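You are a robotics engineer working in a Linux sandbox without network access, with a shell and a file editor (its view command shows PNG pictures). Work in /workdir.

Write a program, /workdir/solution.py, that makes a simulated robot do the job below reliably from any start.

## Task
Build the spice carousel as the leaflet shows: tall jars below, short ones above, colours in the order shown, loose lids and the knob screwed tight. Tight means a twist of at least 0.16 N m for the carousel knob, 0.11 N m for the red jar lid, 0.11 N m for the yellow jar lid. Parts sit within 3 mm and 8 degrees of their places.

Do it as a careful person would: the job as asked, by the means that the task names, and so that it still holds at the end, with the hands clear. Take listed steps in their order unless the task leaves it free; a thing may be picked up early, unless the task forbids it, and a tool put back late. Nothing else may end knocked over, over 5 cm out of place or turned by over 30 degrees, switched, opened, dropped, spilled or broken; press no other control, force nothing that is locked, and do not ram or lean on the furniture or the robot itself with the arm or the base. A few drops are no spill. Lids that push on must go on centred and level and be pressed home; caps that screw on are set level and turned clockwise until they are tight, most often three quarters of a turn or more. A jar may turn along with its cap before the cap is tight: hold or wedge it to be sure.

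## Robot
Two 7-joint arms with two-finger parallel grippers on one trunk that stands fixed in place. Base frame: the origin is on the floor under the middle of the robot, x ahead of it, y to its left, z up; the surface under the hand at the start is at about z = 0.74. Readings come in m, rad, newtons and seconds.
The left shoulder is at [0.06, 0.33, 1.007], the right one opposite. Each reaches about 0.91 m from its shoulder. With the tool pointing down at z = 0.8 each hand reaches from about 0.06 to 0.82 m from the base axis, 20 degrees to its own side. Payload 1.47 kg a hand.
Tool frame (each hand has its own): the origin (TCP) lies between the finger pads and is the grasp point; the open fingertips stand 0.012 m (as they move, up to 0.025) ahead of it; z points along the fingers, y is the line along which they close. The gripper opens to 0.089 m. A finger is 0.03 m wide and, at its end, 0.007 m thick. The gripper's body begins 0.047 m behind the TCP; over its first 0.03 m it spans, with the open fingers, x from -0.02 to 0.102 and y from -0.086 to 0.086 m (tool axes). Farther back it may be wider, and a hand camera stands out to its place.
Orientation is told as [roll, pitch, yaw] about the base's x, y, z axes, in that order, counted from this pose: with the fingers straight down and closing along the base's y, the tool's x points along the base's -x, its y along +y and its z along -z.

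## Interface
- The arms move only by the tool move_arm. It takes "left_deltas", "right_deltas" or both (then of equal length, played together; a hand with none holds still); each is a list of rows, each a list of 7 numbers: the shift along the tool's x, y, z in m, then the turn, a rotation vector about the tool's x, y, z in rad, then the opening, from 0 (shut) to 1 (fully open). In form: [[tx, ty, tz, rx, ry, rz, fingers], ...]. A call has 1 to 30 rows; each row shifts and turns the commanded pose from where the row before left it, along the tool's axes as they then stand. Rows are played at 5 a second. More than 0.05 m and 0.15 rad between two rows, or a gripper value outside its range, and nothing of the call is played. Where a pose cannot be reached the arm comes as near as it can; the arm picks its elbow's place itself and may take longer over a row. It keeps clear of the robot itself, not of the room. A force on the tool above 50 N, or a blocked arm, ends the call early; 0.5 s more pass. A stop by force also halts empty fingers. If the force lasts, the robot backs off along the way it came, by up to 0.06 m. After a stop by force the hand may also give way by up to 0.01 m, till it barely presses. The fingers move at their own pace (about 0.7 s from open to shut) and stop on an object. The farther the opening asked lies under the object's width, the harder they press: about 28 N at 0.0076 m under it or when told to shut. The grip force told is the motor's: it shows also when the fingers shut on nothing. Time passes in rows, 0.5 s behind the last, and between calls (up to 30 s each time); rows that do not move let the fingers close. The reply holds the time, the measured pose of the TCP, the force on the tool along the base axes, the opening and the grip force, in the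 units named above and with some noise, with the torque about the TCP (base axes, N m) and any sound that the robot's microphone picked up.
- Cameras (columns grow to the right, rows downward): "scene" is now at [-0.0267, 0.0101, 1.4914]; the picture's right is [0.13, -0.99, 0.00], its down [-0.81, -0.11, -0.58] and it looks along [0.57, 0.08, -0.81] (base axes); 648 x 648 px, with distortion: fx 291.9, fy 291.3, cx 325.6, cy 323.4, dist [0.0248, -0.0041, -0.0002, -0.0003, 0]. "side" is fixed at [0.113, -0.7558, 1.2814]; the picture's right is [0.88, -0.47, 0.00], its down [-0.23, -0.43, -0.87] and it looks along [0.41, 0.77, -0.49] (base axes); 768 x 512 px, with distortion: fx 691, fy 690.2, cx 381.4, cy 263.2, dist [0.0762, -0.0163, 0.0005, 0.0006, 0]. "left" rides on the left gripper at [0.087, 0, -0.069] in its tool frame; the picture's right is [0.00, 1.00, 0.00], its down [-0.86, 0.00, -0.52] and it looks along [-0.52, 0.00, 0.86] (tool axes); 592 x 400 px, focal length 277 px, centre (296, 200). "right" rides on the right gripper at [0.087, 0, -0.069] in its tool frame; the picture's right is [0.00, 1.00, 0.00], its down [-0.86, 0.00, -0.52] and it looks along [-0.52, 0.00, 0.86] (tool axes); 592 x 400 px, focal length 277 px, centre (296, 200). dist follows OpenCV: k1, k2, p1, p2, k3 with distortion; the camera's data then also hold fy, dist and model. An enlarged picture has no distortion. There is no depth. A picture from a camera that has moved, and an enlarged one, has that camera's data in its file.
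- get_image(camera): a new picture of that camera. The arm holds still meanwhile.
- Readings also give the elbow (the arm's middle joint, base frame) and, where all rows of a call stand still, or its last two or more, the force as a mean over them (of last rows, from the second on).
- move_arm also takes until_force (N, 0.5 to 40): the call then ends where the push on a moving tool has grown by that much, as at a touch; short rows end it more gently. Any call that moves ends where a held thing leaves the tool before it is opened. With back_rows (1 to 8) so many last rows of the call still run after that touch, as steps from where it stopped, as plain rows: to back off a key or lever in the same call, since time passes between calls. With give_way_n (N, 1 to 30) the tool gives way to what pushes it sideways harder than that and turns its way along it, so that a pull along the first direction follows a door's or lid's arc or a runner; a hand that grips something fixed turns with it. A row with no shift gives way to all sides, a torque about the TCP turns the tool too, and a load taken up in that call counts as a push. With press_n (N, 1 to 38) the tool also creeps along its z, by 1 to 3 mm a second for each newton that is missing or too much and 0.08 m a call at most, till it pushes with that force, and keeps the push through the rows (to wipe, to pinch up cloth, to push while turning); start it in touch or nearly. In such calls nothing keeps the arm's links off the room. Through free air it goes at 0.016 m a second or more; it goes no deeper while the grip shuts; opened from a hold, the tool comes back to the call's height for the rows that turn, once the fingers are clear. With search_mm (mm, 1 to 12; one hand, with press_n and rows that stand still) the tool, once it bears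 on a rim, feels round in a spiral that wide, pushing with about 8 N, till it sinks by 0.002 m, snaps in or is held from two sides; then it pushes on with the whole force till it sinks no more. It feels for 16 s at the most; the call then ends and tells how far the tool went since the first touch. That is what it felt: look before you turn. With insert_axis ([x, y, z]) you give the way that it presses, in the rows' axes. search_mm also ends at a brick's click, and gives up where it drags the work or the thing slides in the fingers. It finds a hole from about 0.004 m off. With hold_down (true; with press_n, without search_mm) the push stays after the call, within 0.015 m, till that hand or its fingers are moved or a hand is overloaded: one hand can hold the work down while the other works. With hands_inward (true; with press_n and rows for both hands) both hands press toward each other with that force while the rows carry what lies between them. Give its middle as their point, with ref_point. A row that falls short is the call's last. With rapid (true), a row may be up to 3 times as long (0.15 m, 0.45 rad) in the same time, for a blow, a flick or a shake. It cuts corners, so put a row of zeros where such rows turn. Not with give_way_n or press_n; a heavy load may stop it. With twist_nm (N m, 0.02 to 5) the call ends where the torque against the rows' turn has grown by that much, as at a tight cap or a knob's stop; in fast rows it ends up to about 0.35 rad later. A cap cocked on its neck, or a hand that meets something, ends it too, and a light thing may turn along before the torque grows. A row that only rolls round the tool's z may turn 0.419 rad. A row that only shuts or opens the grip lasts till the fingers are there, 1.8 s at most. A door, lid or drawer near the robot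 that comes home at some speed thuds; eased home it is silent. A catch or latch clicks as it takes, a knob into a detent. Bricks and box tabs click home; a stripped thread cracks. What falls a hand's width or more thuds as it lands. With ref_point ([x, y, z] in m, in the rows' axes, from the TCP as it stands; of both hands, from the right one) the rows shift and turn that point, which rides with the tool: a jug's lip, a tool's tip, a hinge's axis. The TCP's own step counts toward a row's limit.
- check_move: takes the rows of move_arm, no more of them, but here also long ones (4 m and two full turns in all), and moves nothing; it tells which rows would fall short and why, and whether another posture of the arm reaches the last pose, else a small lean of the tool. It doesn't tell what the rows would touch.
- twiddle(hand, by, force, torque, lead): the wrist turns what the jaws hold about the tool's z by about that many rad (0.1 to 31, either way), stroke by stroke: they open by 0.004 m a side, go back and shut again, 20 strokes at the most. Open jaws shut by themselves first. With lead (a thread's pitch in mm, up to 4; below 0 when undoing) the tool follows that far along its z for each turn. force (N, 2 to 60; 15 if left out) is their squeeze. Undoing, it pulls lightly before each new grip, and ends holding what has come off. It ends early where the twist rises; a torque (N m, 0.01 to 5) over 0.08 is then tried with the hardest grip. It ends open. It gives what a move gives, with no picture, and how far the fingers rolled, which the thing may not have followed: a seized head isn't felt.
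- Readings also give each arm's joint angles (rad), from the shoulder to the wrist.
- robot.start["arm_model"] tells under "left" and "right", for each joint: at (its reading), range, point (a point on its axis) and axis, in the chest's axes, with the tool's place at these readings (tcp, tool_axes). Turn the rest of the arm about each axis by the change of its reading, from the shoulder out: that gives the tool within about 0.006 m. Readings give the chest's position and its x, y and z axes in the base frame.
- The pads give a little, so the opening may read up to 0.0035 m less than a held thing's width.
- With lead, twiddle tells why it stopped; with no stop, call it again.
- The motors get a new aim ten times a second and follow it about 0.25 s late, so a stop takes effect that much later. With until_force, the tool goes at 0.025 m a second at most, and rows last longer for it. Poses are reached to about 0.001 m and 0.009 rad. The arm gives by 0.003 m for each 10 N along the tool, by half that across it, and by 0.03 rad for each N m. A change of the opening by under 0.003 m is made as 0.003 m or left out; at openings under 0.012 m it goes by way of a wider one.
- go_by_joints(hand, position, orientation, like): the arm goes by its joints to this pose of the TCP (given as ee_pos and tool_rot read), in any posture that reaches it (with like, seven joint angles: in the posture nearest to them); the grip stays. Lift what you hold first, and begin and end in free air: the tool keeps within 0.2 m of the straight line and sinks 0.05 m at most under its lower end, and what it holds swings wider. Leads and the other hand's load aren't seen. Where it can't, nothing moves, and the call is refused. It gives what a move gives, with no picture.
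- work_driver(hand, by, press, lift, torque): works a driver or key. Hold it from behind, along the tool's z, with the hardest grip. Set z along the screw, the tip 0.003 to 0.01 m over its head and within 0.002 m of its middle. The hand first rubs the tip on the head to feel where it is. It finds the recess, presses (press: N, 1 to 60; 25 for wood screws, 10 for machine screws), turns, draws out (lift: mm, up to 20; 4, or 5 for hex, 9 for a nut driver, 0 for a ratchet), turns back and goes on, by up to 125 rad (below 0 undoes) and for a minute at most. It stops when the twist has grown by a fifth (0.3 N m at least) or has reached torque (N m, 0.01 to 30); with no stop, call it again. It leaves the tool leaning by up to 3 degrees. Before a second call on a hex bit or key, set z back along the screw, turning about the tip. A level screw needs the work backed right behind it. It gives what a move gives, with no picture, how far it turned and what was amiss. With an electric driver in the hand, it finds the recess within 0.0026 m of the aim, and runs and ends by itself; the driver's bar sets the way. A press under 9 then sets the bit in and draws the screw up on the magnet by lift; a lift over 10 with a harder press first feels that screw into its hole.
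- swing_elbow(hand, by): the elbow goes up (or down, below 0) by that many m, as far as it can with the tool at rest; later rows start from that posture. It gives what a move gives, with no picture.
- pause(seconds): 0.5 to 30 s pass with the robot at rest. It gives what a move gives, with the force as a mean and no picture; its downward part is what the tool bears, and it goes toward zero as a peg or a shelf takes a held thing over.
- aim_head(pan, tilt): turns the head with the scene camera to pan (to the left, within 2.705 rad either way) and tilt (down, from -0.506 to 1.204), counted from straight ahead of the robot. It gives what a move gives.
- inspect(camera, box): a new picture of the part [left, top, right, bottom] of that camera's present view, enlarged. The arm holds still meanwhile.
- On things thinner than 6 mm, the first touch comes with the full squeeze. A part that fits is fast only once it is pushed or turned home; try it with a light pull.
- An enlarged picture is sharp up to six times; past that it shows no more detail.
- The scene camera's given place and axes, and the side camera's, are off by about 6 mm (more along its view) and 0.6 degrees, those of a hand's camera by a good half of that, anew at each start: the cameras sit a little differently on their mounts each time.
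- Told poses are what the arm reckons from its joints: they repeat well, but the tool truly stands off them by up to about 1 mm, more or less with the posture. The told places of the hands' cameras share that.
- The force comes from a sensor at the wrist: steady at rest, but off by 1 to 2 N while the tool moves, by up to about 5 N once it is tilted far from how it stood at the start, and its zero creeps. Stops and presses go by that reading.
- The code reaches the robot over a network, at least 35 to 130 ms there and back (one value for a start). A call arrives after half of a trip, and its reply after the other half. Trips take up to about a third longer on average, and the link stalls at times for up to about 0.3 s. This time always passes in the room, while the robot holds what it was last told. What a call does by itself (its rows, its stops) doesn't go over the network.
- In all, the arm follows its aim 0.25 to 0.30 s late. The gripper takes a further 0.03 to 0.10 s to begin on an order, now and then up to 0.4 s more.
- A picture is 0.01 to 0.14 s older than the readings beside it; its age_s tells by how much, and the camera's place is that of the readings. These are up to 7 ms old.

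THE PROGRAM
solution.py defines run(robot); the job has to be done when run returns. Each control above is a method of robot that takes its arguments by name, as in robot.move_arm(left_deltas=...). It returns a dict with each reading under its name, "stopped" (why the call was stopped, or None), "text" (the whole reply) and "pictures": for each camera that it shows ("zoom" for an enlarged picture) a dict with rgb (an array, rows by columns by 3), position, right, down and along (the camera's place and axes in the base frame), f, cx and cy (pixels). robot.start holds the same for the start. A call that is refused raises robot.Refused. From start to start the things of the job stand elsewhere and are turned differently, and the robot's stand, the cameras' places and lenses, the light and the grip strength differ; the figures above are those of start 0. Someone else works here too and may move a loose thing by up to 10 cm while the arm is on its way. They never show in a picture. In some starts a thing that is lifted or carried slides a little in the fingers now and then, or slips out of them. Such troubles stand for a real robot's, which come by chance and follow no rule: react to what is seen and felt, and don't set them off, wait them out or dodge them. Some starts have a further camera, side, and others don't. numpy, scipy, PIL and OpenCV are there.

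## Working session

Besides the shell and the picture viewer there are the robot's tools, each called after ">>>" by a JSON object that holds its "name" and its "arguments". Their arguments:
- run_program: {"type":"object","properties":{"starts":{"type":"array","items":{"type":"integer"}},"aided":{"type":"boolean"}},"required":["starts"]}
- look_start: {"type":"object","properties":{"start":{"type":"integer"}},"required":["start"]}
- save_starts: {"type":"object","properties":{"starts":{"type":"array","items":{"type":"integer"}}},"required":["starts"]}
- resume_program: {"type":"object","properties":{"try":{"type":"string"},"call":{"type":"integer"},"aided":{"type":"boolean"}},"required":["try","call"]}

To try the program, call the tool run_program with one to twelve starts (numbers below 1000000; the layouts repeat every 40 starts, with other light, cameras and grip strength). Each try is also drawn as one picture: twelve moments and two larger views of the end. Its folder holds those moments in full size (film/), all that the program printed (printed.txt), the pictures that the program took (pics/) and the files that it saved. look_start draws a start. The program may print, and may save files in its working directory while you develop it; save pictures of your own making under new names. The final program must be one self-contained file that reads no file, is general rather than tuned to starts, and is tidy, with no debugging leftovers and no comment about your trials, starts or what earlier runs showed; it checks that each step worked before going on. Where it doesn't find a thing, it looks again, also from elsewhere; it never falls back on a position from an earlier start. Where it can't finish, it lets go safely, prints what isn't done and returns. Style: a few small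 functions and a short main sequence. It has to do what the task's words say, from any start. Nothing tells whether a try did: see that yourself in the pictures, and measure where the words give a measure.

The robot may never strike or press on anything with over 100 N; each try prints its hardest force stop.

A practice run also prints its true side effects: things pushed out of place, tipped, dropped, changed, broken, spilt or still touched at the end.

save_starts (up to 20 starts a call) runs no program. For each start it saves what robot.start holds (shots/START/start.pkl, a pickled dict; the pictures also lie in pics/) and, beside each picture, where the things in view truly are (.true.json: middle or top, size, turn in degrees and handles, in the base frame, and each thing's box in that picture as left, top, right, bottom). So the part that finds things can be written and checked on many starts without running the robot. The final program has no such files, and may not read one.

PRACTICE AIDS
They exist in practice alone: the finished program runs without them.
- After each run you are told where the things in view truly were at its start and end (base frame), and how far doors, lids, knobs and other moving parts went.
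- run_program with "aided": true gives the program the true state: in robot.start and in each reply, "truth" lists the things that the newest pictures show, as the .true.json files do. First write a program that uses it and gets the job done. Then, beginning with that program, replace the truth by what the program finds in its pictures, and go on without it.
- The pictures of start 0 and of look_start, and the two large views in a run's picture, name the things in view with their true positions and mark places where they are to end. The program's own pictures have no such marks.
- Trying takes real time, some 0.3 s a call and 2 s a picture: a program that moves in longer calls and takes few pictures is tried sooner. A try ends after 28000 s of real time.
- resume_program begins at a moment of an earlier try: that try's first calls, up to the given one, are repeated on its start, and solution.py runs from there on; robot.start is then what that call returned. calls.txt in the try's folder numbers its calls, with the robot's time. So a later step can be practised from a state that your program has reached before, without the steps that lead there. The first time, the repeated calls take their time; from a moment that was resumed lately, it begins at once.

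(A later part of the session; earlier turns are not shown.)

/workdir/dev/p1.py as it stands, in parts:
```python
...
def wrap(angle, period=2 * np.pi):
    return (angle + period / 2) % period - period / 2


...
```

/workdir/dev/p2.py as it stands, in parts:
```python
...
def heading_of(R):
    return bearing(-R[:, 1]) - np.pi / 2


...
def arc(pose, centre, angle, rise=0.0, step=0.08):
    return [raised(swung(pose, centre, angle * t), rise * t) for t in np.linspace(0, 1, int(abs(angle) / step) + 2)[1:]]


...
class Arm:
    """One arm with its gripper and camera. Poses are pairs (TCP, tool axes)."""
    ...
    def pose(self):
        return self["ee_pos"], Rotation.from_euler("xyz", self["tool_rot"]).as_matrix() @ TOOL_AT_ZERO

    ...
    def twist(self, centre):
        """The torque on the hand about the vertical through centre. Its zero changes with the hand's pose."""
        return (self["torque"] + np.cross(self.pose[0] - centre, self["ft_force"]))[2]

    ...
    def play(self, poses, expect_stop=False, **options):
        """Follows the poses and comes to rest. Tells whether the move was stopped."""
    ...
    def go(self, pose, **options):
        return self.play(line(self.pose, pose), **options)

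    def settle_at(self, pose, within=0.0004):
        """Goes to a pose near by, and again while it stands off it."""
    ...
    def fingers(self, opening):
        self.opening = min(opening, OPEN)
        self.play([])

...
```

```bash
cd /workdir; ls -t runs | head -20; cat dev/res.sh dev/sum.sh dev/tail.py dev/resume_tail.py
```

```text
049_start74
048_start74
047_start74
046_start74
046_start101
046_start113
046_start50
046_start103
046_start107
046_start114
046_start111
046_start116
046_start115
046_start117
046_start112
045_start101
044_start108
044_start100
044_start107
044_start110
#!/bin/bash
# res.sh RUNFOLDER STEP [STOP] : build a solution that resumes at this step
cd /workdir/dev
python3 - $1 $2 ${3:-99} <<'P' > resume_tail.py
import sys,pickle,base64,zlib,glob
f=glob.glob(f'/workdir/runs/{sys.argv[1]}/state{sys.argv[2]}.pkl')[0]; S=pickle.load(open(f,'rb'))
print(f"RESUME = pickle.loads(zlib.decompress(base64.b64decode({base64.b64encode(zlib.compress(pickle.dumps(S)))!r})))\nSTOP_AT = {sys.argv[3]}")
print(f, 'call',S['calls'],file=sys.stderr)
P
./mk.sh dev resume_tail.py
#!/bin/bash
cd /workdir; for r in runs/$1_*; do echo "${r#runs/}: $(grep 'tight after' $r/log.txt | awk '{print $NF}' | tr '\n' ' ') | $(grep ' rim ' $r/log.txt | awk '{print $3,$4}' | tr '\n' ' ')"; grep -n "^Trouble" $r/log.txt | sed 's/the commanded pose.*//; s/the [a-z]* arm was stopped: stopped//' | cut -c1-110; done
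import pickle, time, base64, zlib
np.set_printoptions(suppress=True, linewidth=200, precision=4)
RESUME = None
STOP_AT = 99
DEV = dict(calls=0, pics=[], t0=time.time(), all=None)
def log(*a):
    print(f"[{DEV['calls']}/{len(DEV['pics']) - 1}]", *[np.round(x, 1) if isinstance(x, np.ndarray) and x.size == 3 and abs(x).max() > 1.6 else x for x in a], flush=True)
def note(arm, reply, swing=None):
    if swing is not None and (abs(arm['joint angles'] - arm.posture(swing)).max() > 0.9 or np.linalg.norm(arm.pose[0] - swing[0]) > 0.004): log('   swung', arm.name, arm['joint angles'].round(1), np.round(arm.posture(swing), 1), ((arm.pose[0] - swing[0]) * 1000).round())
    extra = [l[:200] for l in reply['text'].split('\n') if not l.startswith(('clock', 'left_', 'right_', 'chest', 'head pan', 'left joints', 'right joints', 'stopped'))]
    extra = [l for l in extra if l.strip() and 'until_force' not in l and 'twist' not in l and 'stops so far' not in l]
    open('joints.txt', 'a').write(f"{DEV['calls']} " + ' '.join(f'{x:.3f}' for n in ('left', 'right') for k in ('joint angles', 'ee_pos', 'tool_rot', 'elbow') for x in reply[f'{n}_{k}']) + f" {arm.name == 'right':d} {int(any('other arm' in l for l in extra))}\n")
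    extra = [l[l.find('(row'):] if 'out of reach' in l else l for l in extra]
    if extra: print('   !', DEV['calls'], arm.name, extra)
def keep(arm, view, picture):
    DEV['pics'].append((DEV['calls'], arm.name, view.tool_p, view.tool_R, view.gap, {k: picture[k] for k in ('f', 'cx', 'cy')}, arm.camera.mount.copy(), arm.camera.mat.copy()))
    pickle.dump(DEV['pics'], open('pics.pkl', 'wb'))
class Counted:
    def __init__(self, robot): self.r = robot; self.start = robot.start; self.Refused = robot.Refused
    def __getattr__(self, name):
        def call(**kw):
            DEV['calls'] += 1
            return getattr(self.r, name)(**kw)
        return call
def dump(bench):
    A = DEV['all']
    return dict(calls=DEV['calls'], things=[(t.kind, t.colour, t.p.tolist(), t.R.tolist(), [A.index(r) for r in t.riders]) for t in A],
                loose=[A.index(t) for t in bench.loose], built=[A.index(t) for t in bench.built], typical=float(bench.typical),
                leaflet=bench.leaflet.tolist(), edge=float(bench.clutter[0, 1]), area=bench.area.tolist(), readings={k: v for k, v in bench.arms[0].readings.items() if k.startswith(('left_', 'right_'))},
                arms=[(a.camera.mount.tolist(), a.camera.mat.tolist(), a.opening) for a in bench.arms])
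def restore(bench, S):
    A = DEV['all']
    for t, (kind, colour, p, R, riders) in zip(A, S['things']):
        t.kind, t.p, t.R, t.riders = kind, np.array(p), np.array(R), [A[i] for i in riders]
    bench.loose, bench.built, bench.typical = [A[i] for i in S['loose']], [A[i] for i in S['built']], S['typical']
    bench.placed = {t for t in bench.built if t.is_jar}
    bench.leaflet, bench.area = np.array(S['leaflet']), np.float32(S['area'])
    bench.clutter = np.mgrid[0.3:0.9:0.012, 0:0.25:0.012, 0:1].reshape(3, -1).T + [0, S['edge'], MAT + 0.04]
    bench.arms[0].readings.update(S['readings']); DEV['calls'] = S['calls']
    for a, (m, c, o) in zip(bench.arms, S['arms']): a.camera.mount, a.camera.mat, a.opening = np.array(m), np.array(c), o
def begin(robot, S):
    bench = Bench(Counted(robot), Thing("foot", "wood"), kit()); DEV['all'] = bench.things
    if S: restore(bench, S['first'])
    else: survey(bench)
    first, steps = dump(bench), leaflet_steps(bench)
    if S: restore(bench, S)
    return bench, first, steps
def run(robot):
    import io, contextlib, traceback, sys
    class Tee:
        def __init__(s, o): s.o, s.t = o, []
        def write(s, x): s.t.append(x); open('log.txt', 'a').write(x)
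        def flush(s): pass
    sys.stdout = tee = Tee(sys.stdout)
    i, end = -1, 'DONE'
    try:
        bench, first, steps = begin(robot, RESUME)
        for i, (name, *step) in enumerate(steps):
            if RESUME and i < RESUME['step'] or i >= STOP_AT: continue
            print(f"== {i} {name} call {DEV['calls']} clock {bench.arms[0].readings.get('clock')} real {time.time() - DEV['t0']:.0f}")
            pickle.dump(dict(dump(bench), step=i, first=first), open(f'state{i}.pkl', 'wb'))
            if not attempt(bench, *step):
                end = f'FAILED {i} {name}'; break
        withdraw(bench)
        pickle.dump(dict(dump(bench), step=99, first=first), open('state99.pkl', 'wb'))
    except Exception:
        traceback.print_exc(file=sys.stdout); end = f'CRASH {i}'
    text = ''.join(tee.t); sys.stdout = tee.o
    end += f" troubles {text.count('Trouble:')} resurveys {text.count('resurvey')}"; print(end); open('log.txt', 'a').write(end + '\n')
RESUME = pickle.loads(zlib.decompress(base64.b64decode(b'eJzt3WdYFOf6x3FQwIIVW1RiSVQ05tgllriDJT7qauy9UhYBEZQi9h7RiJ3YK3ajxop91xLFHltiibGABYOgYjeW/+zOzH0POb99+39xrvE6L8h8h+Xm2c/OLtd1rnnGu/2UfcTF8W9MYtUE90D/8PDoxHbdcyd4xISERgyMTuybWLVqgltwZGRMYoJbXGRkkP2IkNJP1zjZvUSqkPZU6n8lu7mrkB7ebvB0Q9+eFjk7znjy6dOnS3MLC+u7l/sqJmVeFqaply3Pl55+Zj9DmOxHVy7Jr523UZh83q0cU27JVke2Tr0c/FOpzXuE1edp9Tbj6rZQzvv0KcQi9xh5VLdBEZEBiSHujp91P96/9ox28hC7/1rW9I8dreT5TA9uz/46WpvGtn9r23RLXFch3Spp+frVxs+F7bHnrocf5l91/Djb1qTKPr+ueCwfNTX8KWBOY2H765p7749J05X85NdVYds/PhNS5JDqh3cPkh/fajty7vTFUTRNTJT/CG2a9JPnbzzfLJ+95/N5fa71myQf2eV7r1/Sa5rmSeVsr8FD8gjbuY5uiSlTugtpQs1aNdx/Wer4cdK5TnNOdEirIJ9XJd/sg+PbCinW9KaIrXAZJY+ePzvVx/VH+YsZtpaNso7Z12bRyyveve3TVDV7mguaC5jzm/OZC1nk2UJKaGOdzr5/p9ITeaxvCu5dLI0XUsbDsFJz/ihLT9nV+O4Vt3n8IWyZR7/ZfVpKEbboKtsObB5UUvm5mUc6L7ix9Ib9vN/MKa0XCduMmju7zXZzV/LMjWtKT/DwF1K7b7aNuxAQZx+reJm4t92VsbzMRc1FzIXNxczFLY4li5J9JSa4x4WExlhUVGdKdNlcboI8YbkXBU6f/FM+ErVli9fNdozqkJSQErBYSIfbJHddV2GlsA2bNHG95/YSyvN0uI1LDe9WGfbzOktL63cQ0pCnlxrXOeSqTDh89IKJnnmShW3QnUJTzOVe2ic8H/B1tZ3a0+gRHW6xDLMkhlRWV2x8ytX7BeV5vqjf+Iu88sM92vg2ev+ZdB3yN5mBw8OF1Cd36qIGGQ2EbUDuSTdurT2uzNP7Vbc+Y1Jd7ee9K36idy0h9S7+w6baB9or8wzIF1GvRdAh+TyPCUOGDV1lP+9thYft6mnz5A4PDUpM8BhhCQ+PjFPW6EFW1k/uS+YKKflirZur02U6GSaXWO85fxGuO5vqlfZpkSpsGR2jKs5+eVLYOm26Pcp1WJbyQzM6/P3u7MCv7eflant+3UAhxadNal3kcqQy8g9Lrg6fU3aDkGLun67V79Qb+0yRr9u/76nOFFI/IXeURb0KPMi+sOnS0WJC2r98+cTty0/Lj+5X4erNXAdYeu4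v5tab3E/Yfps8Zr6l/rfCNq1FpDRl33ZlmN8m5285/p5deu6U3D80zxKSZZMlbcv9Ucow0y7ttPY4sFbYpDJ39h9o28k+TM8CO8Jn0zAhJsfjPIo63r6+53YhHV2asuPl2l9lrHGzg3rMTmLbk5PfVShXVLZ9+O86Z//2Fbaf+nmP7//7adW2NXte9I4v5POm36qWt9c+YVvo19XNw62XkpeHune70XiKvDwPfs0f87qIPMg/Gfneutn4AiBfORPVaR5kTW/nvVa+OO73ae49y/OgLOluqbTio/fzsnz5cmpWdmf5AtCg4sMPF1YJ2/LpLfxu1vhLvQDUnzTeN6KdfJ7PzprmK7/JdD9GLZnW5oSyLCuqvbzp98svwtY2dn3oxd/Oy9O8r3smeGHtf03j63iwh5OulerfWl6S9Y2Pvt0QJX+Rnloj1sVjoe5yNKrWh/dn5Wna3nr+tE8JYZu1JqLCtszX6jSt20/w+bOZ/XIUJH3du6h8tQq8W33Rk7nKNHOCql3tObORkKL7j+/vejWvPM3H/YX3zZ2Sc5oE94FRFkuEAudRJ58v8lx+K6RVv7XK36JLrDzTLf+Pi1fPz3mJHDpPvUTGF1AvkSNK6y6R233VS2Sbycol0rplke4SWWWhcolsnP+qcom8fPOSBqdvgltAeKx63fl7wep/drUeI6SdeycFPa9WSJ7m+p+1atbal3OaiIfqNKNWqNMMj9FNs3eFOk2rF+o0P9fSTVM+Rp3GPUCd5to+nsY9INw/cJA6TqHV24Z/Fipf5N54ZfZf8FAe59rarg++Ov6v94/C6jhjx6vjjNyhG2dPvDpO673qOBt9deN87qOOk3eTOs71hzSOdv3zqzJ91tAp8qvq55jhfcv5ykf+fNUm74KLOQeJilIHGdNGHSTOVzfIif+og3Q9qA5yoqNuEN9YdRDXL9VBHlzX5LhHh0RGxWgvq0cjy+cpNXK0PI61St9aEbOE9LjUqNOF19X6/3qRa+Oor6vVkadnT0gX0pHQ7B/O9/pKHqe42eddwfic76cFP6nvpy0bqe+nsyvp3k8X71ffT7+7r76fFong99Pxrwup76dvyqrvpx8GaU/TDyH9lMvNi6OTauUaKn/6cY+JT5bWy4MUrJG/tItLzkEKf68OIgaog6weoRtkwSx1kGYv1UGKPtMNktVfGeRiwDx1kPfteZBgxYt38QVLx8gfspJS0uJ2mGU4j/M1ndlu+r8+YRTpqw7Saq06yMay+kEStEHS1UG8BukGyayoDjLpgTZITx4kQpGSXex5aNwc+ZJX0frw13cyy8cFomoFfnks5yD5V6qDNButDhLXTf9Rp686iJimDpLno+6jTi6r+tTMqKgO8s8aHkR5Bf298kijU69k9/v6t399MnuZPEixWd+3qN0p5yB5+6iD+CWrg0SG6ge5ow7S6g91EPdQ3SDuPdVBhgaog7yroQxiSXAPj4yMtl/mzK7+8kUmNjQ8xn6RMbuY3cy59B8Vze7m3Dk+oyXkiRkxJFT+gyBRSPdKjPXtXH1iQp5wi39wuMXxEI6f//hJ47CEQsuE7Vpq46S6q8ra/wxoFLra9FSdPs/5261GeOtyeq+y2zt2Vp/PzAoBXdzSlujzlfdvPg18oOYGL08e+b6MLj9qf8tvy2h/NXec1mTM3kX6fNo2tffsm2oO897R6MvPdPnv71ZeyLdWe4YnbqvyasYCfT48sdSefRfVvKT5kh1vSupyRuPA/pbzbdW882qRyICf9Dm5xfpiqSlqPhv2Q/VzxXX5ce3KWUdeN1PzvQ9v07+Zp8+b8/gO8Tyk5g9zItYkeelyZpX0seUqNFByVslKaf4F5ujzqlPHz9ZTL/5ZNfb2+DyuiC5nef9ccGTrGmoW5rPX787S5wUJXav23aDm/rebzm9bSJefeA1e+kfUl2oeHpXcKTlBn2d8f2/ylOVqnuNRvXDFArr81O2zkqXbJah546IVZ6b/qM9Np+572l29PBOmq49HeF0dXtkZJsoYE2eIiTLGxBlioowxcYaYKGNMnCEmyhgTZ4iJMsbEGWKijDFxhpgoY0ycISbKGBNniOmPV8mTRrWv6QwTZYyJM8REGWPiDDFRxpg4Q0yUMSbOEBNljIkzxEQZY+IMMVHGmDhDTJQxJs4QE2WMiTPG5PL8RfkqjZxi0rITTJQxJi07wUQZY9KyE0yUMSYtO8FEGWPSshNMlDEmLTvBRBlj0rITTJQxJi07wUQZY9KyE0yUIabfPWsHHf3QwhkmyhgTZ4iJMsbEGWKijDFxhpgoY0ycISbKGBNniIkyxsQZYqKMMXGGmChjTJwhJsoYE2eI6UqJiN+Dr3zvDBNljIkzxEQZY+IMMVHGmDhDTJQxJs4QE2WMiTPERBlj4gwxUca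YOENMlDEmzhATZYyJM8R0ufzmlvl/7ukME2WMiTPERBlj4gwxUcaYOENMlDEmzhATZYyJM8REGWPiDDFRxpg4Q0yUMSbOEBNljIkzxHSp2qPkrRMDnWGijDFxhpgoY0ycISbKGBNniIkyxsQZYqKMMXGGmChjTJwhJsoYE2eIiTLGxBlioowxcYaYLtbz8enUc7AzTJQxJs4QE2WMiTPERBlj4gwxUcaYOENMlDEmzhATZYyJM8REGWPiDDFRxpg4Q0yUMSbOENMFU9CCV7XinGGijDFxhpgoY0ycISbKGBNniIkyxsQZYqKMMXGGmChjTJwhJsoYE2eIiTLGxBlioowxcYaYzs9pUbRe4VzOMFHGmDhDTJQxJs4QE2WMiTPERBlj4gwxUcaYOENMlDEmzhATZYyJM8REGWPiDDFRxpg4Q0xn11qzRx36zBkmyhgTZ4iJMsbEGWKijDFxhpgoY0ycISbKGBNniIkyxsQZYqKMMXGGmChjTJwhJsoYE2eI6fT+hpePDfraGSbKGBNniIkyxsQZYqKMMXGGmChjTJwhJsoYE2eIiTLGxBlioowxcYaYKGNMnCEmyhgTZ4jp5Plduz1L+znDRBlj4gwxUcaYOENMlDEmzhATZYyJM8REGWPiDDFRxpg4Q0yUMSbOEBNljIkzxEQZY+IMMZ1Iqzm/U0o3Z5goY0ycISbKGBNniIkyxsQZYqKMMXGGmChjTJwhJsoYE2eIiTLGxBlioowxcYaYKGNMnCGmX19vilscG+YME2WMiTPERBlj4gwxUcaYOENMlDEmzhATZYyJM8REGWPiDDFRxpg4Q0yUMSbOEBNljIkzxHSsQOUeqV+OdYaJMsbEGWKijDFxhpgoY0ycISbKGBNniIkyxsQZYqKMMXGGmChjTJwhJsoYE2eIiTLGxBliOlJhZaNqF+c6w0QZY+IMMVHGmDhDTJQxJs4QE2WMiTPERBlj4gwxUcaYOENMlDEmzhATZYyJM8REGWPiDDFZw3x9Uz+1dYaJMsbEGWKijDFxhpgoY0ycISbKGBNniIkyxsQZYqKMMXGGmChjTJwhJsoYE2eIiTLGxBli2j+v+tuo3sOdYaKMMXGGmChjTJwhJsoYE2eIiTLGxBlioowxcYaYKGNMnCEmyhgTZ4iJMsbEGWKijDFxhpiSD1Y86LpnpTNMlDEmzhATZYyJM8REGWPiDDFRxpg4Q0yUMSbOEBNljIkzxEQZY+IMMVHGmDhDTJQxJs4Q0477pcbOKXbSGSbKGBNniIkyxsQZYqKMMXGGmChjTJwhJsoYE2eIiTLGxBlioowxcYaYKGNMnCEmyhgTZ4hpq3eZiX63051hoowxcYaYKGNMnCEmyhgTZ4iJMsbEGWKijDFxhpgoY0ycISbKGBNniIkyxsQZYqKMMXGGmNZFeOTpv7CBM0yUMSbOEBNljIkzxEQZY+IMMVHGmDhDTJQxJs4QE2WMiTPERBlj4gwxUcaYOENMlDEmzhDTsnFpn71fVcQZJsoYE2eIiTLGxBlioowxcYaYKGNMnCEmyhgTZ4iJMsbEGWKijDFxhpgoY0ycISbKGBNniClBxLSM+XKAM0yUMSbOEBNljIkzxEQZY+IMMVHGmDhDTJQxJs4QE2WMiTPERBlj4gwxUcaYOENMlDEmzgiT1HlKZtX4P12cYOIMMekywsQZYtJlhIkzxKTLCBNniEmXESbOEJMuI0ycISZdRpg4Q0y6jDBxhph0GWHiDDHpMsQ0O3HBSXNBp5goY0ycISbKGBNniIkyxsQZYqKMMXGGmChjTJwhJsoYE2eIiTLGxBlioowxcYaYKGNMnCGmFU8PWwsudfY2xxlj4gwxUcaYOENMlDEmzhATZYyJM8REGWPiDDFRxpg4Q0yUMSbOEBNljIkzxEQZY+IMMa1fF3M9vcQdZ5goY0ycISbKGBNniIkyxsQZYqKMMXGGmChjTJwhJsoYE2eIiTLGxBlioowxcYaYKGNMnCGmX7pM63Kq71RnmChjTJwhJsoYE2eIiTLGxBlioowxcYaYKGNMnCEmyhgTZ4iJMsbEGWKijDFxhpgoY0ycIaadE75/+Hunpc4wUcaYOENMlDEmzhATZYyJM8REGWPiDDFRxpg4Q0yUMSbOEBNljIkzxEQZY+IMMVHGmDhDTHt69Kz83asYZ5goY0ycISbKGBNniIkyxsQZYqKMMXGGmChjTJwhJsoYE2eIiTLGxBlioowxcYaYKGNMnCGmAzUDA5IXO/u/oHDGmDhDTJQxJs4QE2WMiTPERBlj4gwxUcaYOENMlDEmzhATZYyJM8REGWPiDDFRxpg4Q0w2j8ErfUyVnGGijDFxhpgoY0ycISbKGBNniIkyxsQZYqKMMXGGmChjTJwhJsoYE2eIiTLGxBl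ioowxcVYxWRLcLEEDLfabFB5KTk8psS7BzT/K4q/codDxvRm5X610cXER0pWaje1fWPzV8OBZwh1H+Cs1rYI+3B22XfmOO2Mz7+jDHfP+8fZgS6ozNcdD3S24088RLvX+008f0lYWGKCErOfj9eH+X92Vh7qQcTfHD39UqawSbLU3D3AES0Je+TcKctyOfUxi1QTPcEtwTH+Lpf+QyGj1ezpO3DjP866Qji6qZS2YWU1eHpeLe0r1SLUkFHScHBMZGd4/KtJx40ZhW3l/QNNp38ivyDu7GvYoEvC98MvrFbFgRvvb2un2/0VGBaq3x320yP5vMX/hov6zqKPEREYNVe+la9unnbwnf5Mhq6/mF7aNyhFLQgHHyZFDLBH2O38LKfnAwpTUiU0TijiOD4zyjx6i/lghqQ+TUNTRwiJDI2Iq+EcMDLeov/H56yXjq+eSvdyb3vynCR6VhbTO/t+t9wvp+cNw+zFhO1kkoN2lZ5vkK8trx+lCuqDNnV9ZwvAA7bbaF3vuvDB6crL8xcZ/5O9vIT9M78NlfFMz5LGjQgeG5Fzvq5+979Cq5FNhu9vs2KmsM/8I6Vn5iv+Jqz3bklBIOTvHgksD7INsfC+k6+rq+HkcndWn6stjdH6OFbdpp9nS6jr+CdszWkTt8WnJeaUPVn0pP6z87K8ZeVdsLT5KfjqVs/97zYsqAS+6lxL/a9VtaWVWWIed3CVsD+SV7ldfErbtGT+U29vxsfDL/euStWmd3wjp4Oa8tas8GmF/fbe/3Tiol7DdUE6WtagrSctu22ZfYu/m8qtAe65eyDLNJzZYEgo7nqLBFv+ICjqLD/Z2tP9E+Yvijt9R2NTf3pJQRHn0f32H7bK2hPfU1bFlBzv+WWLtl4rB0XQz05belYL9w84JqUPd+PypX5wV0rB6g1YN2tlM2AJt64u+XNpA2Hovvd7yiz55hdR57az4cZY4x+XJb8DuX+yuhF/fVzUc1wG/Hp4dDtul0YrHK/P3b/60XnzzzsIWFbKkYa1ZbYVt6Lm0Qa2ayGNF/fphRKWuXwrb8D86N6l5r4mwDdi+p1n3FUWVn9Ev4U/HRcmv14wOyhdd4gv8+2fIV8PoGMuQRHOpBPfg0KjoGPsFI8TVXCYkl/wgVUPctL0AjmceXZ2dLdsJXFms6IhczrZvqODYvqG8/+PnwhQfLtZ4i22OaezbN5Q/+qCMdl6wsI6fFVb+zEzlJvPW+PDqBxc/SRGm8bPmLPCfOF3bvqG+doPcgtrODUPM8QsGxMu/Qub+rACfLvJozaOS3T/vrw1i230y+faUM7eF9Ocd7/RK3pnC9niLd5sbDQIcP8m2sfuh32b3yy0fPXcnT2WfJGH7c8eLlQMC3yr5ybX6Uxv1fCuksb8ndC6woIeMvML6DSWXvdcG0XZHkN8l1nTrVdXxLvHTm6x99hWpP/9bj2a0Ivc883oFzv9Z2NKz8/wyfMNnwjTGPWr3jCnqXZKVo4W0854JU2T3eZ6dkxUi1rFBJ7J2pwwRptBlSWMjyz/QVuTgvweRr/+jKlwt7bj+d+45bq19kCZd5018ontqrDe+ivMXtvGVpm4v93SlsPY4cLhu4vWmyiCOo1mu2nm9hDXs5ry4uqPDlWeup8/LMS87HxGmsGMhM6KfjdEGydIGqaTeu/juza/u13vRRkjH6nzoevzRc8cg30UfXJPDyKfXN4Vp3aVym0Y8HCqavAgbscz9egvlV7YfHVnuF9159ddu6WzaMM6RD70IC/v63abDwiof9T9375H9TUu5PKuD/EcdRH7XneZSdKTjXXf92YLb7YM0Ptf02bUcg3zce1+YLpV0/VB84FhhMrdt3Pv3QcoHG6v9qNfC83ye1e95ne+lHo2UbG7rV6XQ4jPC5Pf8qwVhGUu0FfnEuwwod/y+W6NkqEepbkLakHRH6vM+3T7It8V6t7XqB1nyYx/5c0oLz8N5B//+XFiL9F2aVHyDSdGoHH3N5x167ZVUp8yXVZSnpkif3V9fqHxANHntnTr4ha/5v1ZE2+7g3rSFtQttWCWka8Mu1ds4RPn/IgUuDwvSDxK/9nkBYfvu6b3VNUasE1bfIVN23Vvzj2LEcXTkWz7PZPpmep+aB2Ypg/gO6mGZtFr+JlPjwCW7dy1yOkhqyTpT2zU7LL8PrH5085fRpx0rYr59YV+Op+b9jVBhuhmQr3V6UCNhqlxi0P24srOVtXccbZWfz7NWtmyVei4LVHLlErEBe726yt9kWXN/89Aj/x4kIZ/9ra2CfvOFtEWTvnrRuor8bL0YNOGFd5b8yuw2cVaxbZ1ppD4NH/a7++138sUhc1+rpllz5elLnGjuGzdJeZKWZ2QsTGn0UT5aqtZXM7rKn6afPHp3++61H9Urynu/KbHXywq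p7ogivUpW2yl/w5uQ9z+31O6eH3Yqt4uLCubezBcP/741VUin35yaO6/IW4fcuq+bT8/5EpqeIazHf6wZvrXabWGN8e++tozvc+WJsB/dHJuunpeQW1jdLd/kvTlwpJLlcze362oSJvfA8QUGnUrR5Oru5N9P+0SbVKxyfccn2kunkqIcYBYO2pFD7qeXDYcL09/NTtb7eKOdMH2e5SpN3qxsOWF1HL06mM+z5p3ZYmhintVK/jzLs9P9LPnqlndmsY5/Rb/RnidXHiRY+8x9r3WXbY7P3CW3Vs60D9Lw9Kk8X+UE02OfMN36yWNJ0U5bhbXPthXPEg8qd8W32o8WL3xCO++gsDaIXH9zbetVyor02bbMo1n1TGFqEHlrZ55CNbQV+cCDKLeIT0vtWGG51wAhHXkzJ2v8zNIOufkmf8zxEvqUMbCesGb7tOwTXO6MsA4+3GLLhxEzlZ9kPxq+r7p2nvwk9AkZvv+LWur+RoMP15vdauUrefqQg9/uC+mtDfL035ss3F8fcWNKy53yJ8/Fm99NPjLGcZktW235vZxXtwMD5aubW4N9gcf6C1OVY36H3m+wqFc3+Whwp7faeb2EKfzcoq9Hzqmr5CpHbbmCwn4TVvnoPJeS4dogz7SXUH7HSyjHTgv3S9d7ceHabmFLCb4w+cwux82Tv216238lvSvfvhs8bGtQP2HLsLVZFdb8vLD2Co7c1qZsJ+X6ohy9oJ3XW1jbpUrzN01UNsQ4lP7o3Lu2pXsKa7+um6RdNb/SZvrI98/31f6ualln3BbH31VNTL2rOtxaxm6rk2NxPkirhOnGj9+kdKgxWlgbpR/ZOy5U2UrJaj/a3v26dl6SMLX0fNNhVf51yrPUKP2K65CHs4S1pWf2wdYVy//XpV/bY+FeUpPWEyPs/9ezoj+3rR0c7niWBg5sPzPHIGnfHhaml9HnaoeVLiAOnctu2Md/mFUZxHH0s06681p1OGMxdW/oyE3Oe10OTFnqLqzy0Saul6//1xVX22NB/oOy76yzKx1/UE6tW7mJY0X8bzfaqR/kRalPD4Wt+uLkFclBc+W1L1to/NVW6u5RjqMya/W8dGEqVfnWoi4bkpQVaVfmwZSWK44Ka6k64d0+rv0ZrIjyAkrd+mvfaYu/FbbjpSd0T1v4l30QU0xImfAcK9Koy3ohFSgXuyDEq7qwNu28+0HNKeouNo6jHs+08zYIU6VDe99f6blfGaRp55PlJw+VP4BWOnh8wLhG18EglbW/pGNd6/7h+Eu6jMfa144V6VBy/uf6QT7uGrNf2Lzqlyp54/YJYe3ypsVu746FlRVxHJ32XDtPvqR06Dez8aLbXZRBuryZ9Y3HiF+EqUO/GikhEzL+hdUSslE+zexqzmXObXYzu5s9zHnMec35zPnNnuYC5oLmQubC5iLmomYvx7YKIT/3TTS7+IdsoV0VQrb2NXZTMHZTMHZTMHZTMHZTMHZTMHZTMHZTMHZTMHZTMHZTMHZTMHZTMHZTMHZTMHZTMHZTMHZTMHZT0GMydlMwdlPQYTJ2UzB2U9BhMnZTMHZTMHZTMHZTMHZT0GMydlMwdlPQYTJ2UzB2U9BhMnZTMHZTMHZTMHZTMHZT0GMydlMwdlPQYTJ2UzB2U9BhMnZTMHZTMHZTMHZTMHZT0GMydlMwdlPQYTJ2UzB2U9BhMnZTMHZTMHZTMHZTMHZT0GMydlMwdlPQYTJ2UzB2U2BMxm4Kxm4KekzGbgrGbgo6TMZuCsZuCjpMxm4Kxm4KOkzGbgrGbgo6TMZuCsZuCjpMxm4Kxm4KOkzGbgrGbgo6TMZuCsZuCjpMxm4K//O7KYS1zm3f+EDdSyGsjfxfff+HdlII6yP/QmMSq4b1U34x+WFrzzruNiFSSDdu7HvZc+cFeS1OH57kFbHQEjZAPcdGt++/u8reIsVhV+Ve8pawAO1xtH0PeAME9QtLWJB2zmTltvzCpn0haXsjhAU7ll29j3vYQMd/qQ8QFqJ9/4u/apZZYY0T0jPtjv8fRmfOCYnaJqSP2n3x/17guO2+fM6yHf8p1M1NSL+Xs7fylrAw7XFOKDfAF9L+7uunHK0yQUjZyndZwsJpXer9scr/3mth+93WatyZufbbLp35p8Tu6AxLWIR2Dq+L/Z79658KP1ftZw3R1k69jamwPT5r/3dO2O6oNzYNi9IehzYwOKbeq5/XLibHusTmWJdh2vfflezLEC2kxY7tCRoK2zVlFwF5XRzL0knYUr9zPHfyuuRybEcgpFfKhhGWsOHa41iHNPpn7Bx51iu9vDfnre0jr/hJxw4Zltiwsdoroer/xkYBsbE1/g98zVgy')))
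STOP_AT = 24
```

```bash
cd /workdir; cut -c1-220 runs/049_start74/printed.txt | head -40; grep -n "stroke\|tight after\|Trouble\|steadied\| rim " runs/046_start74/log.txt | cut -c1-150 | tail -60
```

```text
stroke 0.195 z 0.9512 gap 0.0425 tw -0.535 [0.3 1.2 0.8] [-0.14  0.15 -0.53] | H 0.245 [ 0.7 -0.6  0.7] 0.0411 stopped in row 5 (left hand): the torque grew by the amount asked; the commanded pose is now the measured one
 rest 0.193 z 0.9520 gap 0.0425 tw -0.465 [ 0.5  3.  -0.3] [-0.12  0.06 -0.45] | H 0.226 [-0.6 -1.1  0.1] 0.0411 
 open 0.185 z 0.9521 gap 0.0485 tw -0.105 [ 0.9  1.1 -0.2] [-0.14  0.09 -0.1 ] | H -0.144 [-1.   0.2  0.3] 0.0411 
 back -0.003 z 0.9517 gap 0.0485 tw -0.074 [ 0.4  1.  -0.4] [-0.14  0.01 -0.07] | H -0.145 [-1.1  0.2  0.3] 0.0411 
stroke 0.064 z 0.9523 gap 0.0429 tw -0.062 [ 0.9  0.6 -0.1] [-0.1   0.08 -0.06] | H -0.115 [-1.   0.2  0.3] 0.0411 stopped in row 4 (left hand): the torque grew by the amount asked; the commanded pose is now the measured
 rest 0.063 z 0.9520 gap 0.0429 tw -0.074 [ 0.3  1.1 -0.1] [-0.14  0.02 -0.07] | H -0.131 [-1.  -0.1  0.3] 0.0411 
 open 0.063 z 0.9520 gap 0.0481 tw -0.084 [ 0.6  1.1 -0.5] [-0.16  0.03 -0.08] | H -0.144 [-1.2  0.   0.3] 0.0411 
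 back -0.001 z 0.9517 gap 0.0481 tw -0.084 [0.7 1.2 0. ] [-0.16  0.1  -0.08] | H -0.137 [-1.1  0.3  0.5] 0.0411 
stroke 0.252 z 0.9519 gap 0.0429 tw -0.076 [1.2 1.5 2. ] [-0.16  0.09 -0.07] | H -0.165 [-1.3  0.   0.2] 0.0411 
 rest 0.252 z 0.9519 gap 0.0429 tw -0.097 [1.2 1.7 2. ] [-0.18  0.07 -0.09] | H -0.157 [-1.4  0.   0.1] 0.0411 
 open 0.252 z 0.9510 gap 0.0477 tw -0.116 [ 0.4  1.4 -0.3] [-0.19  0.03 -0.11] | H -0.101 [-1.  -0.1  0.2] 0.0411 
 back 0.000 z 0.9519 gap 0.0477 tw -0.085 [ 0.5  1.2 -0.3] [-0.16  0.04 -0.08] | H -0.114 [-1.2  0.   0.4] 0.0411 
stroke 0.044 z 0.9522 gap 0.0429 tw -0.166 [ 1.1  1.4 -0.1] [-0.14  0.07 -0.16] | H -0.099 [-1.6  0.   0.1] 0.0411 stopped in row 3 (left hand): the torque grew by the amount asked; the commanded pose is now the measured
 rest 0.042 z 0.9522 gap 0.0429 tw -0.135 [ 0.4  1.1 -0.6] [-0.14  0.05 -0.13] | H -0.126 [-1.3  0.   0.2] 0.0411 
 open 0.042 z 0.9522 gap 0.0485 tw -0.084 [ 0.6  1.  -0.6] [-0.14  0.05 -0.08] | H -0.156 [-1.2  0.1  0.4] 0.0411 
 back -0.002 z 0.9509 gap 0.0485 tw -0.075 [ 0.4  1.2 -0.3] [-0.15  0.02 -0.07] | H -0.136 [-1.2  0.1  0.4] 0.0411 
stroke 0.036 z 0.9511 gap 0.0429 tw -0.135 [0.4 1.2 0. ] [-0.1   0.11 -0.13] | H -0.064 [-0.3  0.   0.2] 0.0411 stopped in row 3 (left hand): the torque grew by the amount asked; the commanded pose is now the measured on
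 rest 0.034 z 0.9511 gap 0.0429 tw -0.116 [0.4 1.3 0.2] [-0.12  0.09 -0.11] | H -0.091 [-0.7  0.2  0.2] 0.0411 
 open 0.034 z 0.9511 gap 0.0485 tw -0.074 [ 0.7  1.  -0.1] [-0.15  0.08 -0.07] | H -0.153 [-0.9  0.2  0.1] 0.0411 
 back -0.006 z 0.9513 gap 0.0485 tw -0.074 [ 0.7  1.  -0.1] [-0.13  0.07 -0.07] | H -0.133 [-0.8  0.3  0.2] 0.0411 
95:[395/59]    steadied 0.0414 [-1.6 -0.8 -1. ] [0.7046 0.0887 0.8209]
98:[427/60]    stroke 6.08 1.05 True -0.143 [0.4 0.5 0.1] 0.8778
99:[430/60]    stroke 6.3 0.25 True -0.01 [0.7 0.6 0. ] 0.8779
100:[433/60]    stroke 6.31 0.25 True -0.091 [0.6 0.2 0.4] 0.8784
101:[433/60] tight after 6.31
119:[496/67]    steadied 0.0414 [-1.8 -0.6 -0.9] [0.705  0.104  0.8186]
122:[536/68]    stroke 6.1 0.79 True -0.141 [0.5 0.3 0.2] 0.8784
123:[539/68]    stroke 6.31 0.25 True -0.129 [0.4 0.4 0.1] 0.8784
124:[542/68]    stroke 6.34 0.25 True -0.052 [0.3 0.8 0.2] 0.878
125:[542/68] tight after 6.34
168:Trouble: the left arm was stopped: stopped in row 7 (left hand): the held thing left the tool; the commanded pose is now the measured one
228:[905/120]    rim False -3.9 [-0.9  0.2  0.2] 0.0459
229:[906/120]    steadied 0.0411 [-0.9  0.5  0.7] [0.7115 0.0483 0.9008]
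232:[922/121]    stroke 0.2 0.79 True -0.442 [ 0.4  1.1 -0.4] 0.9522
233:[927/121]    stroke 0.44 0.25 False 0.01 [ 0.8  1.2 -0.3] 0.9515
234:[930/121]    stroke 0.57 0.79 True -0.031 [ 0.7  1.1 -0.1] 0.9517
235:[933/121]    stroke 0.69 0.25 True -0.09 [ 1.   1.2 -0.3] 0.9523
236:[938/121]    stroke 0.8 0.25 True -0.146 [ 0.8  0.9 -0.2] 0.9509
237:[938/121] tight after 0.8
238:Trouble: the red lid stuck before it was seated
249:[1028/138]    rim False -4.7 [-0.9  0.5  0.1] 0.0459
250:[1029/138]    steadied 0.0422 [-1.   0.7  0.3] [0.7238 0.038  0.9005]
253:[1045/139]    stroke 0.42 0.79 True -0.04 [ 0.8  1.2 -0.5] 0.9521
254:[1048/139]    stroke 0.6 0.25 True -0.122 [ 0.8  1.2 -0.3] 0.9522
255:[1051/139]    stroke 0.65 0.25 True -0.071 [ 0.6  1.3 -0.3] 0.9521
256:[1051/139] tight after 0.65
257:Trouble: the red lid stuck before it was seated
268:[1145/156]    rim False -3.6 [-0.7  0.2  1.3] 0.0462
269:[1146/156]    steadied 0.0429 [-0.9 -0.9  2.5] [0.7346 0.0289 0.8994]
272:[1191/157]    stroke 5.09 0.52 True -0.017 [ 0.8  1.5 -0.3] 0.9479
273:[1197/157]    stroke 5.33 0.25 False 0.018 [ 1.   1.1 -0.5] 0.9467
274:[1201/157]    stroke 5.57 0.52 True -0.055 [ 0.8  1.1 -0.2] 0.948
275:[1207/157]    stroke 5.82 0.25 False 0.115 [ 0.8  0.1 -0.6] 0.9471
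276:[1211/157]    stroke 6.07 0.25 False 0.158 [ 0.7  1.4 -0.6] 0.9462
277:[1214/157]    stroke 6.1 0.25 True -0.12 [ 1.   1.4 -0.6] 0.9474
278:[1218/157]    stroke 6.13 0.25 True -0.101 [ 1.1  1.  -0.3] 0.9466
279:[1218/157] tight after 6.13
280:Trouble: the red lid stuck before it was seated
295:[1371/176]    rim False -3.5 [ 0.4  1.7 -0.1] 0.0459
296:[1372/176]    steadied 0.0429 [0.6 1.5 1. ] [0.71   0.1255 0.9024]
299:[1415/177]    stroke 5.05 0.79 True -0.029 [-0.2  0.2 -0.7] 0.949
300:[1419/177]    stroke 5.3 0.25 False 0.016 [-0.3  0.4 -0.6] 0.9481
301:[1423/177]    stroke 5.69 0.79 True -0.065 [-0.3  0.2 -0.6] 0.9472
302:[1429/177]    stroke 5.94 0.25 False 0.036 [-0.1  0.3 -0.6] 0.9469
303:[1434/177]    stroke 6.08 0.79 True -0.07 [ 0.   0.5 -0.5] 0.9473
304:[1438/177]    stroke 6.32 0.25 False 0.206 [-0.2  0.3 -0.6] 0.9469
305:[1442/177]    stroke 6.34 0.25 True -0.176 [ 0.1  0.6 -0.6] 0.9476
306:[1442/177] tight after 6.34
343:[1580/195]    stroke 1.58 1.57 False 0.09 [ 1.3  1.2 -1.3] 0.9698
344:[1586/195]    stroke 1.83 0.25 False 0.019 [ 0.9  0.7 -0.8] 0.9689
345:[1640/195]    stroke 19.13 1.57 False 0.069 [ 0.7  1.6 -1.3] 0.9659
346:[1657/195]    stroke 23.85 1.57 False 0.065 [ 1.1  1.5 -1.2] 0.9656
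347:[1663/195]    stroke 25.43 1.57 False 0.066 [ 0.8  1.3 -1.4] 0.9643
348:[1675/195]    stroke 28.57 1.57 False 0.074 [ 1.2  1.2 -1.4] 0.9656
349:[1706/195]    stroke 37.39 1.57 True -0.09 [ 1.3  1.2 -1.7] 0.9638
350:[1711/195]    stroke 37.42 0.25 True -0.087 [ 1.1  1.1 -1.3] 0.963
351:[1715/195]    stroke 37.43 0.25 True -0.184 [ 1.1  0.8 -1.2] 0.9622
352:[1715/195] tight after 37.43
```

```bash
cd /workdir/dev; grep -n "crew\|steady sees" ../runs/046_start74/log.txt | cut -c1-150; cat > exp.py <<'E'
def run(robot):
    R = dict(robot.start); L, H = Arm(robot, R, 'left'), Arm(robot, R, 'right')
    c = np.array([0.7238, 0.060, 0.93]); h0 = heading_of(L.pose[1]); start = L.pose
    def show(tag):
        print(tag, f"{wrap(h0 - heading_of(L.pose[1])):.3f} p {L.pose[0].round(4)} gap {L.gap:.4f} tw {L.twist(c):.3f}", L['ft_force'], L['torque'], f"| H {H.twist(c):.3f}", H['ft_force'], H['torque'], (R['stopped'] or '')[:18])
    lead = 0.003 / 2 / np.pi
    print(L['joint angles'], L.pose[1])
    show('begin')
    for angle, step, lim, ld in ((0.79, 0.11, 0.14, 0), (0.79, 0.11, 0.14, 0), (0.79, 0.11, 0.14, 0), (0.79, 0.11, 0.14, 0)):
        L.fingers(0.0); show('shut')
        L.play([]); show('shut')
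        L.play(arc(L.pose, c, -angle, -angle * ld, step), expect_stop=True, twist_nm=lim); show(' stroke')
        L.play([]); show(' rest')
        L.fingers(0.048); show(' open')
        L.go(start); L.settle_at(start, 0.0007); show(' back')
E
cat p1.py > ../solution.py; printf '\n\n' >> ../solution.py; for f in p2.py; do grep -v '#D$' $f >> ../solution.py; done; printf '\n\n' >> ../solution.py; cat exp.py >> ../solution.py; grep -n '#D$' p1.py | head -3
```

```text
88:[363/56] crew 1.35 left turn -0.89 hold 1 sweep 1.05
94:[389/59]    steady sees 0.83 [ 7.9 -0.6  0.7] [-0.0057 -0.0114]
112:[468/64] crew 1.21 left turn 0.78 hold 1 sweep 0.79
118:[491/67]    steady sees 1.07 [ 0.8 -2.6 -1. ] [-0.035   0.0009]
217:[855/115] crew 1.09 left turn 2.46 hold 3 sweep 0.79
227:[898/120]    steady sees 0.84 [ 2.4 -0.4  0.1] [0.0145 0.0086]
242:[997/135] crew 1.13 left turn 0.22 hold 3 sweep 0.79
248:[1021/138]    steady sees 0.9 [3.4 0.4 0.5] [0.0304 0.0033]
261:[1111/153] crew 1.19 left turn 0.26 hold 3 sweep 0.52
267:[1136/156]    steady sees 1.18 [2.5 1.2 0.1] [ 0.0007 -0.0247]
284:[1325/171] crew 1.28 right turn -1.44 hold 3 sweep 0.79
294:[1364/176]    steady sees 0.69 [-0.9 -0.1  1.6] [-0.0228 -0.0818]
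378:            t.score = best[i, j]  #D
455:                match[0].share = share  #D
```

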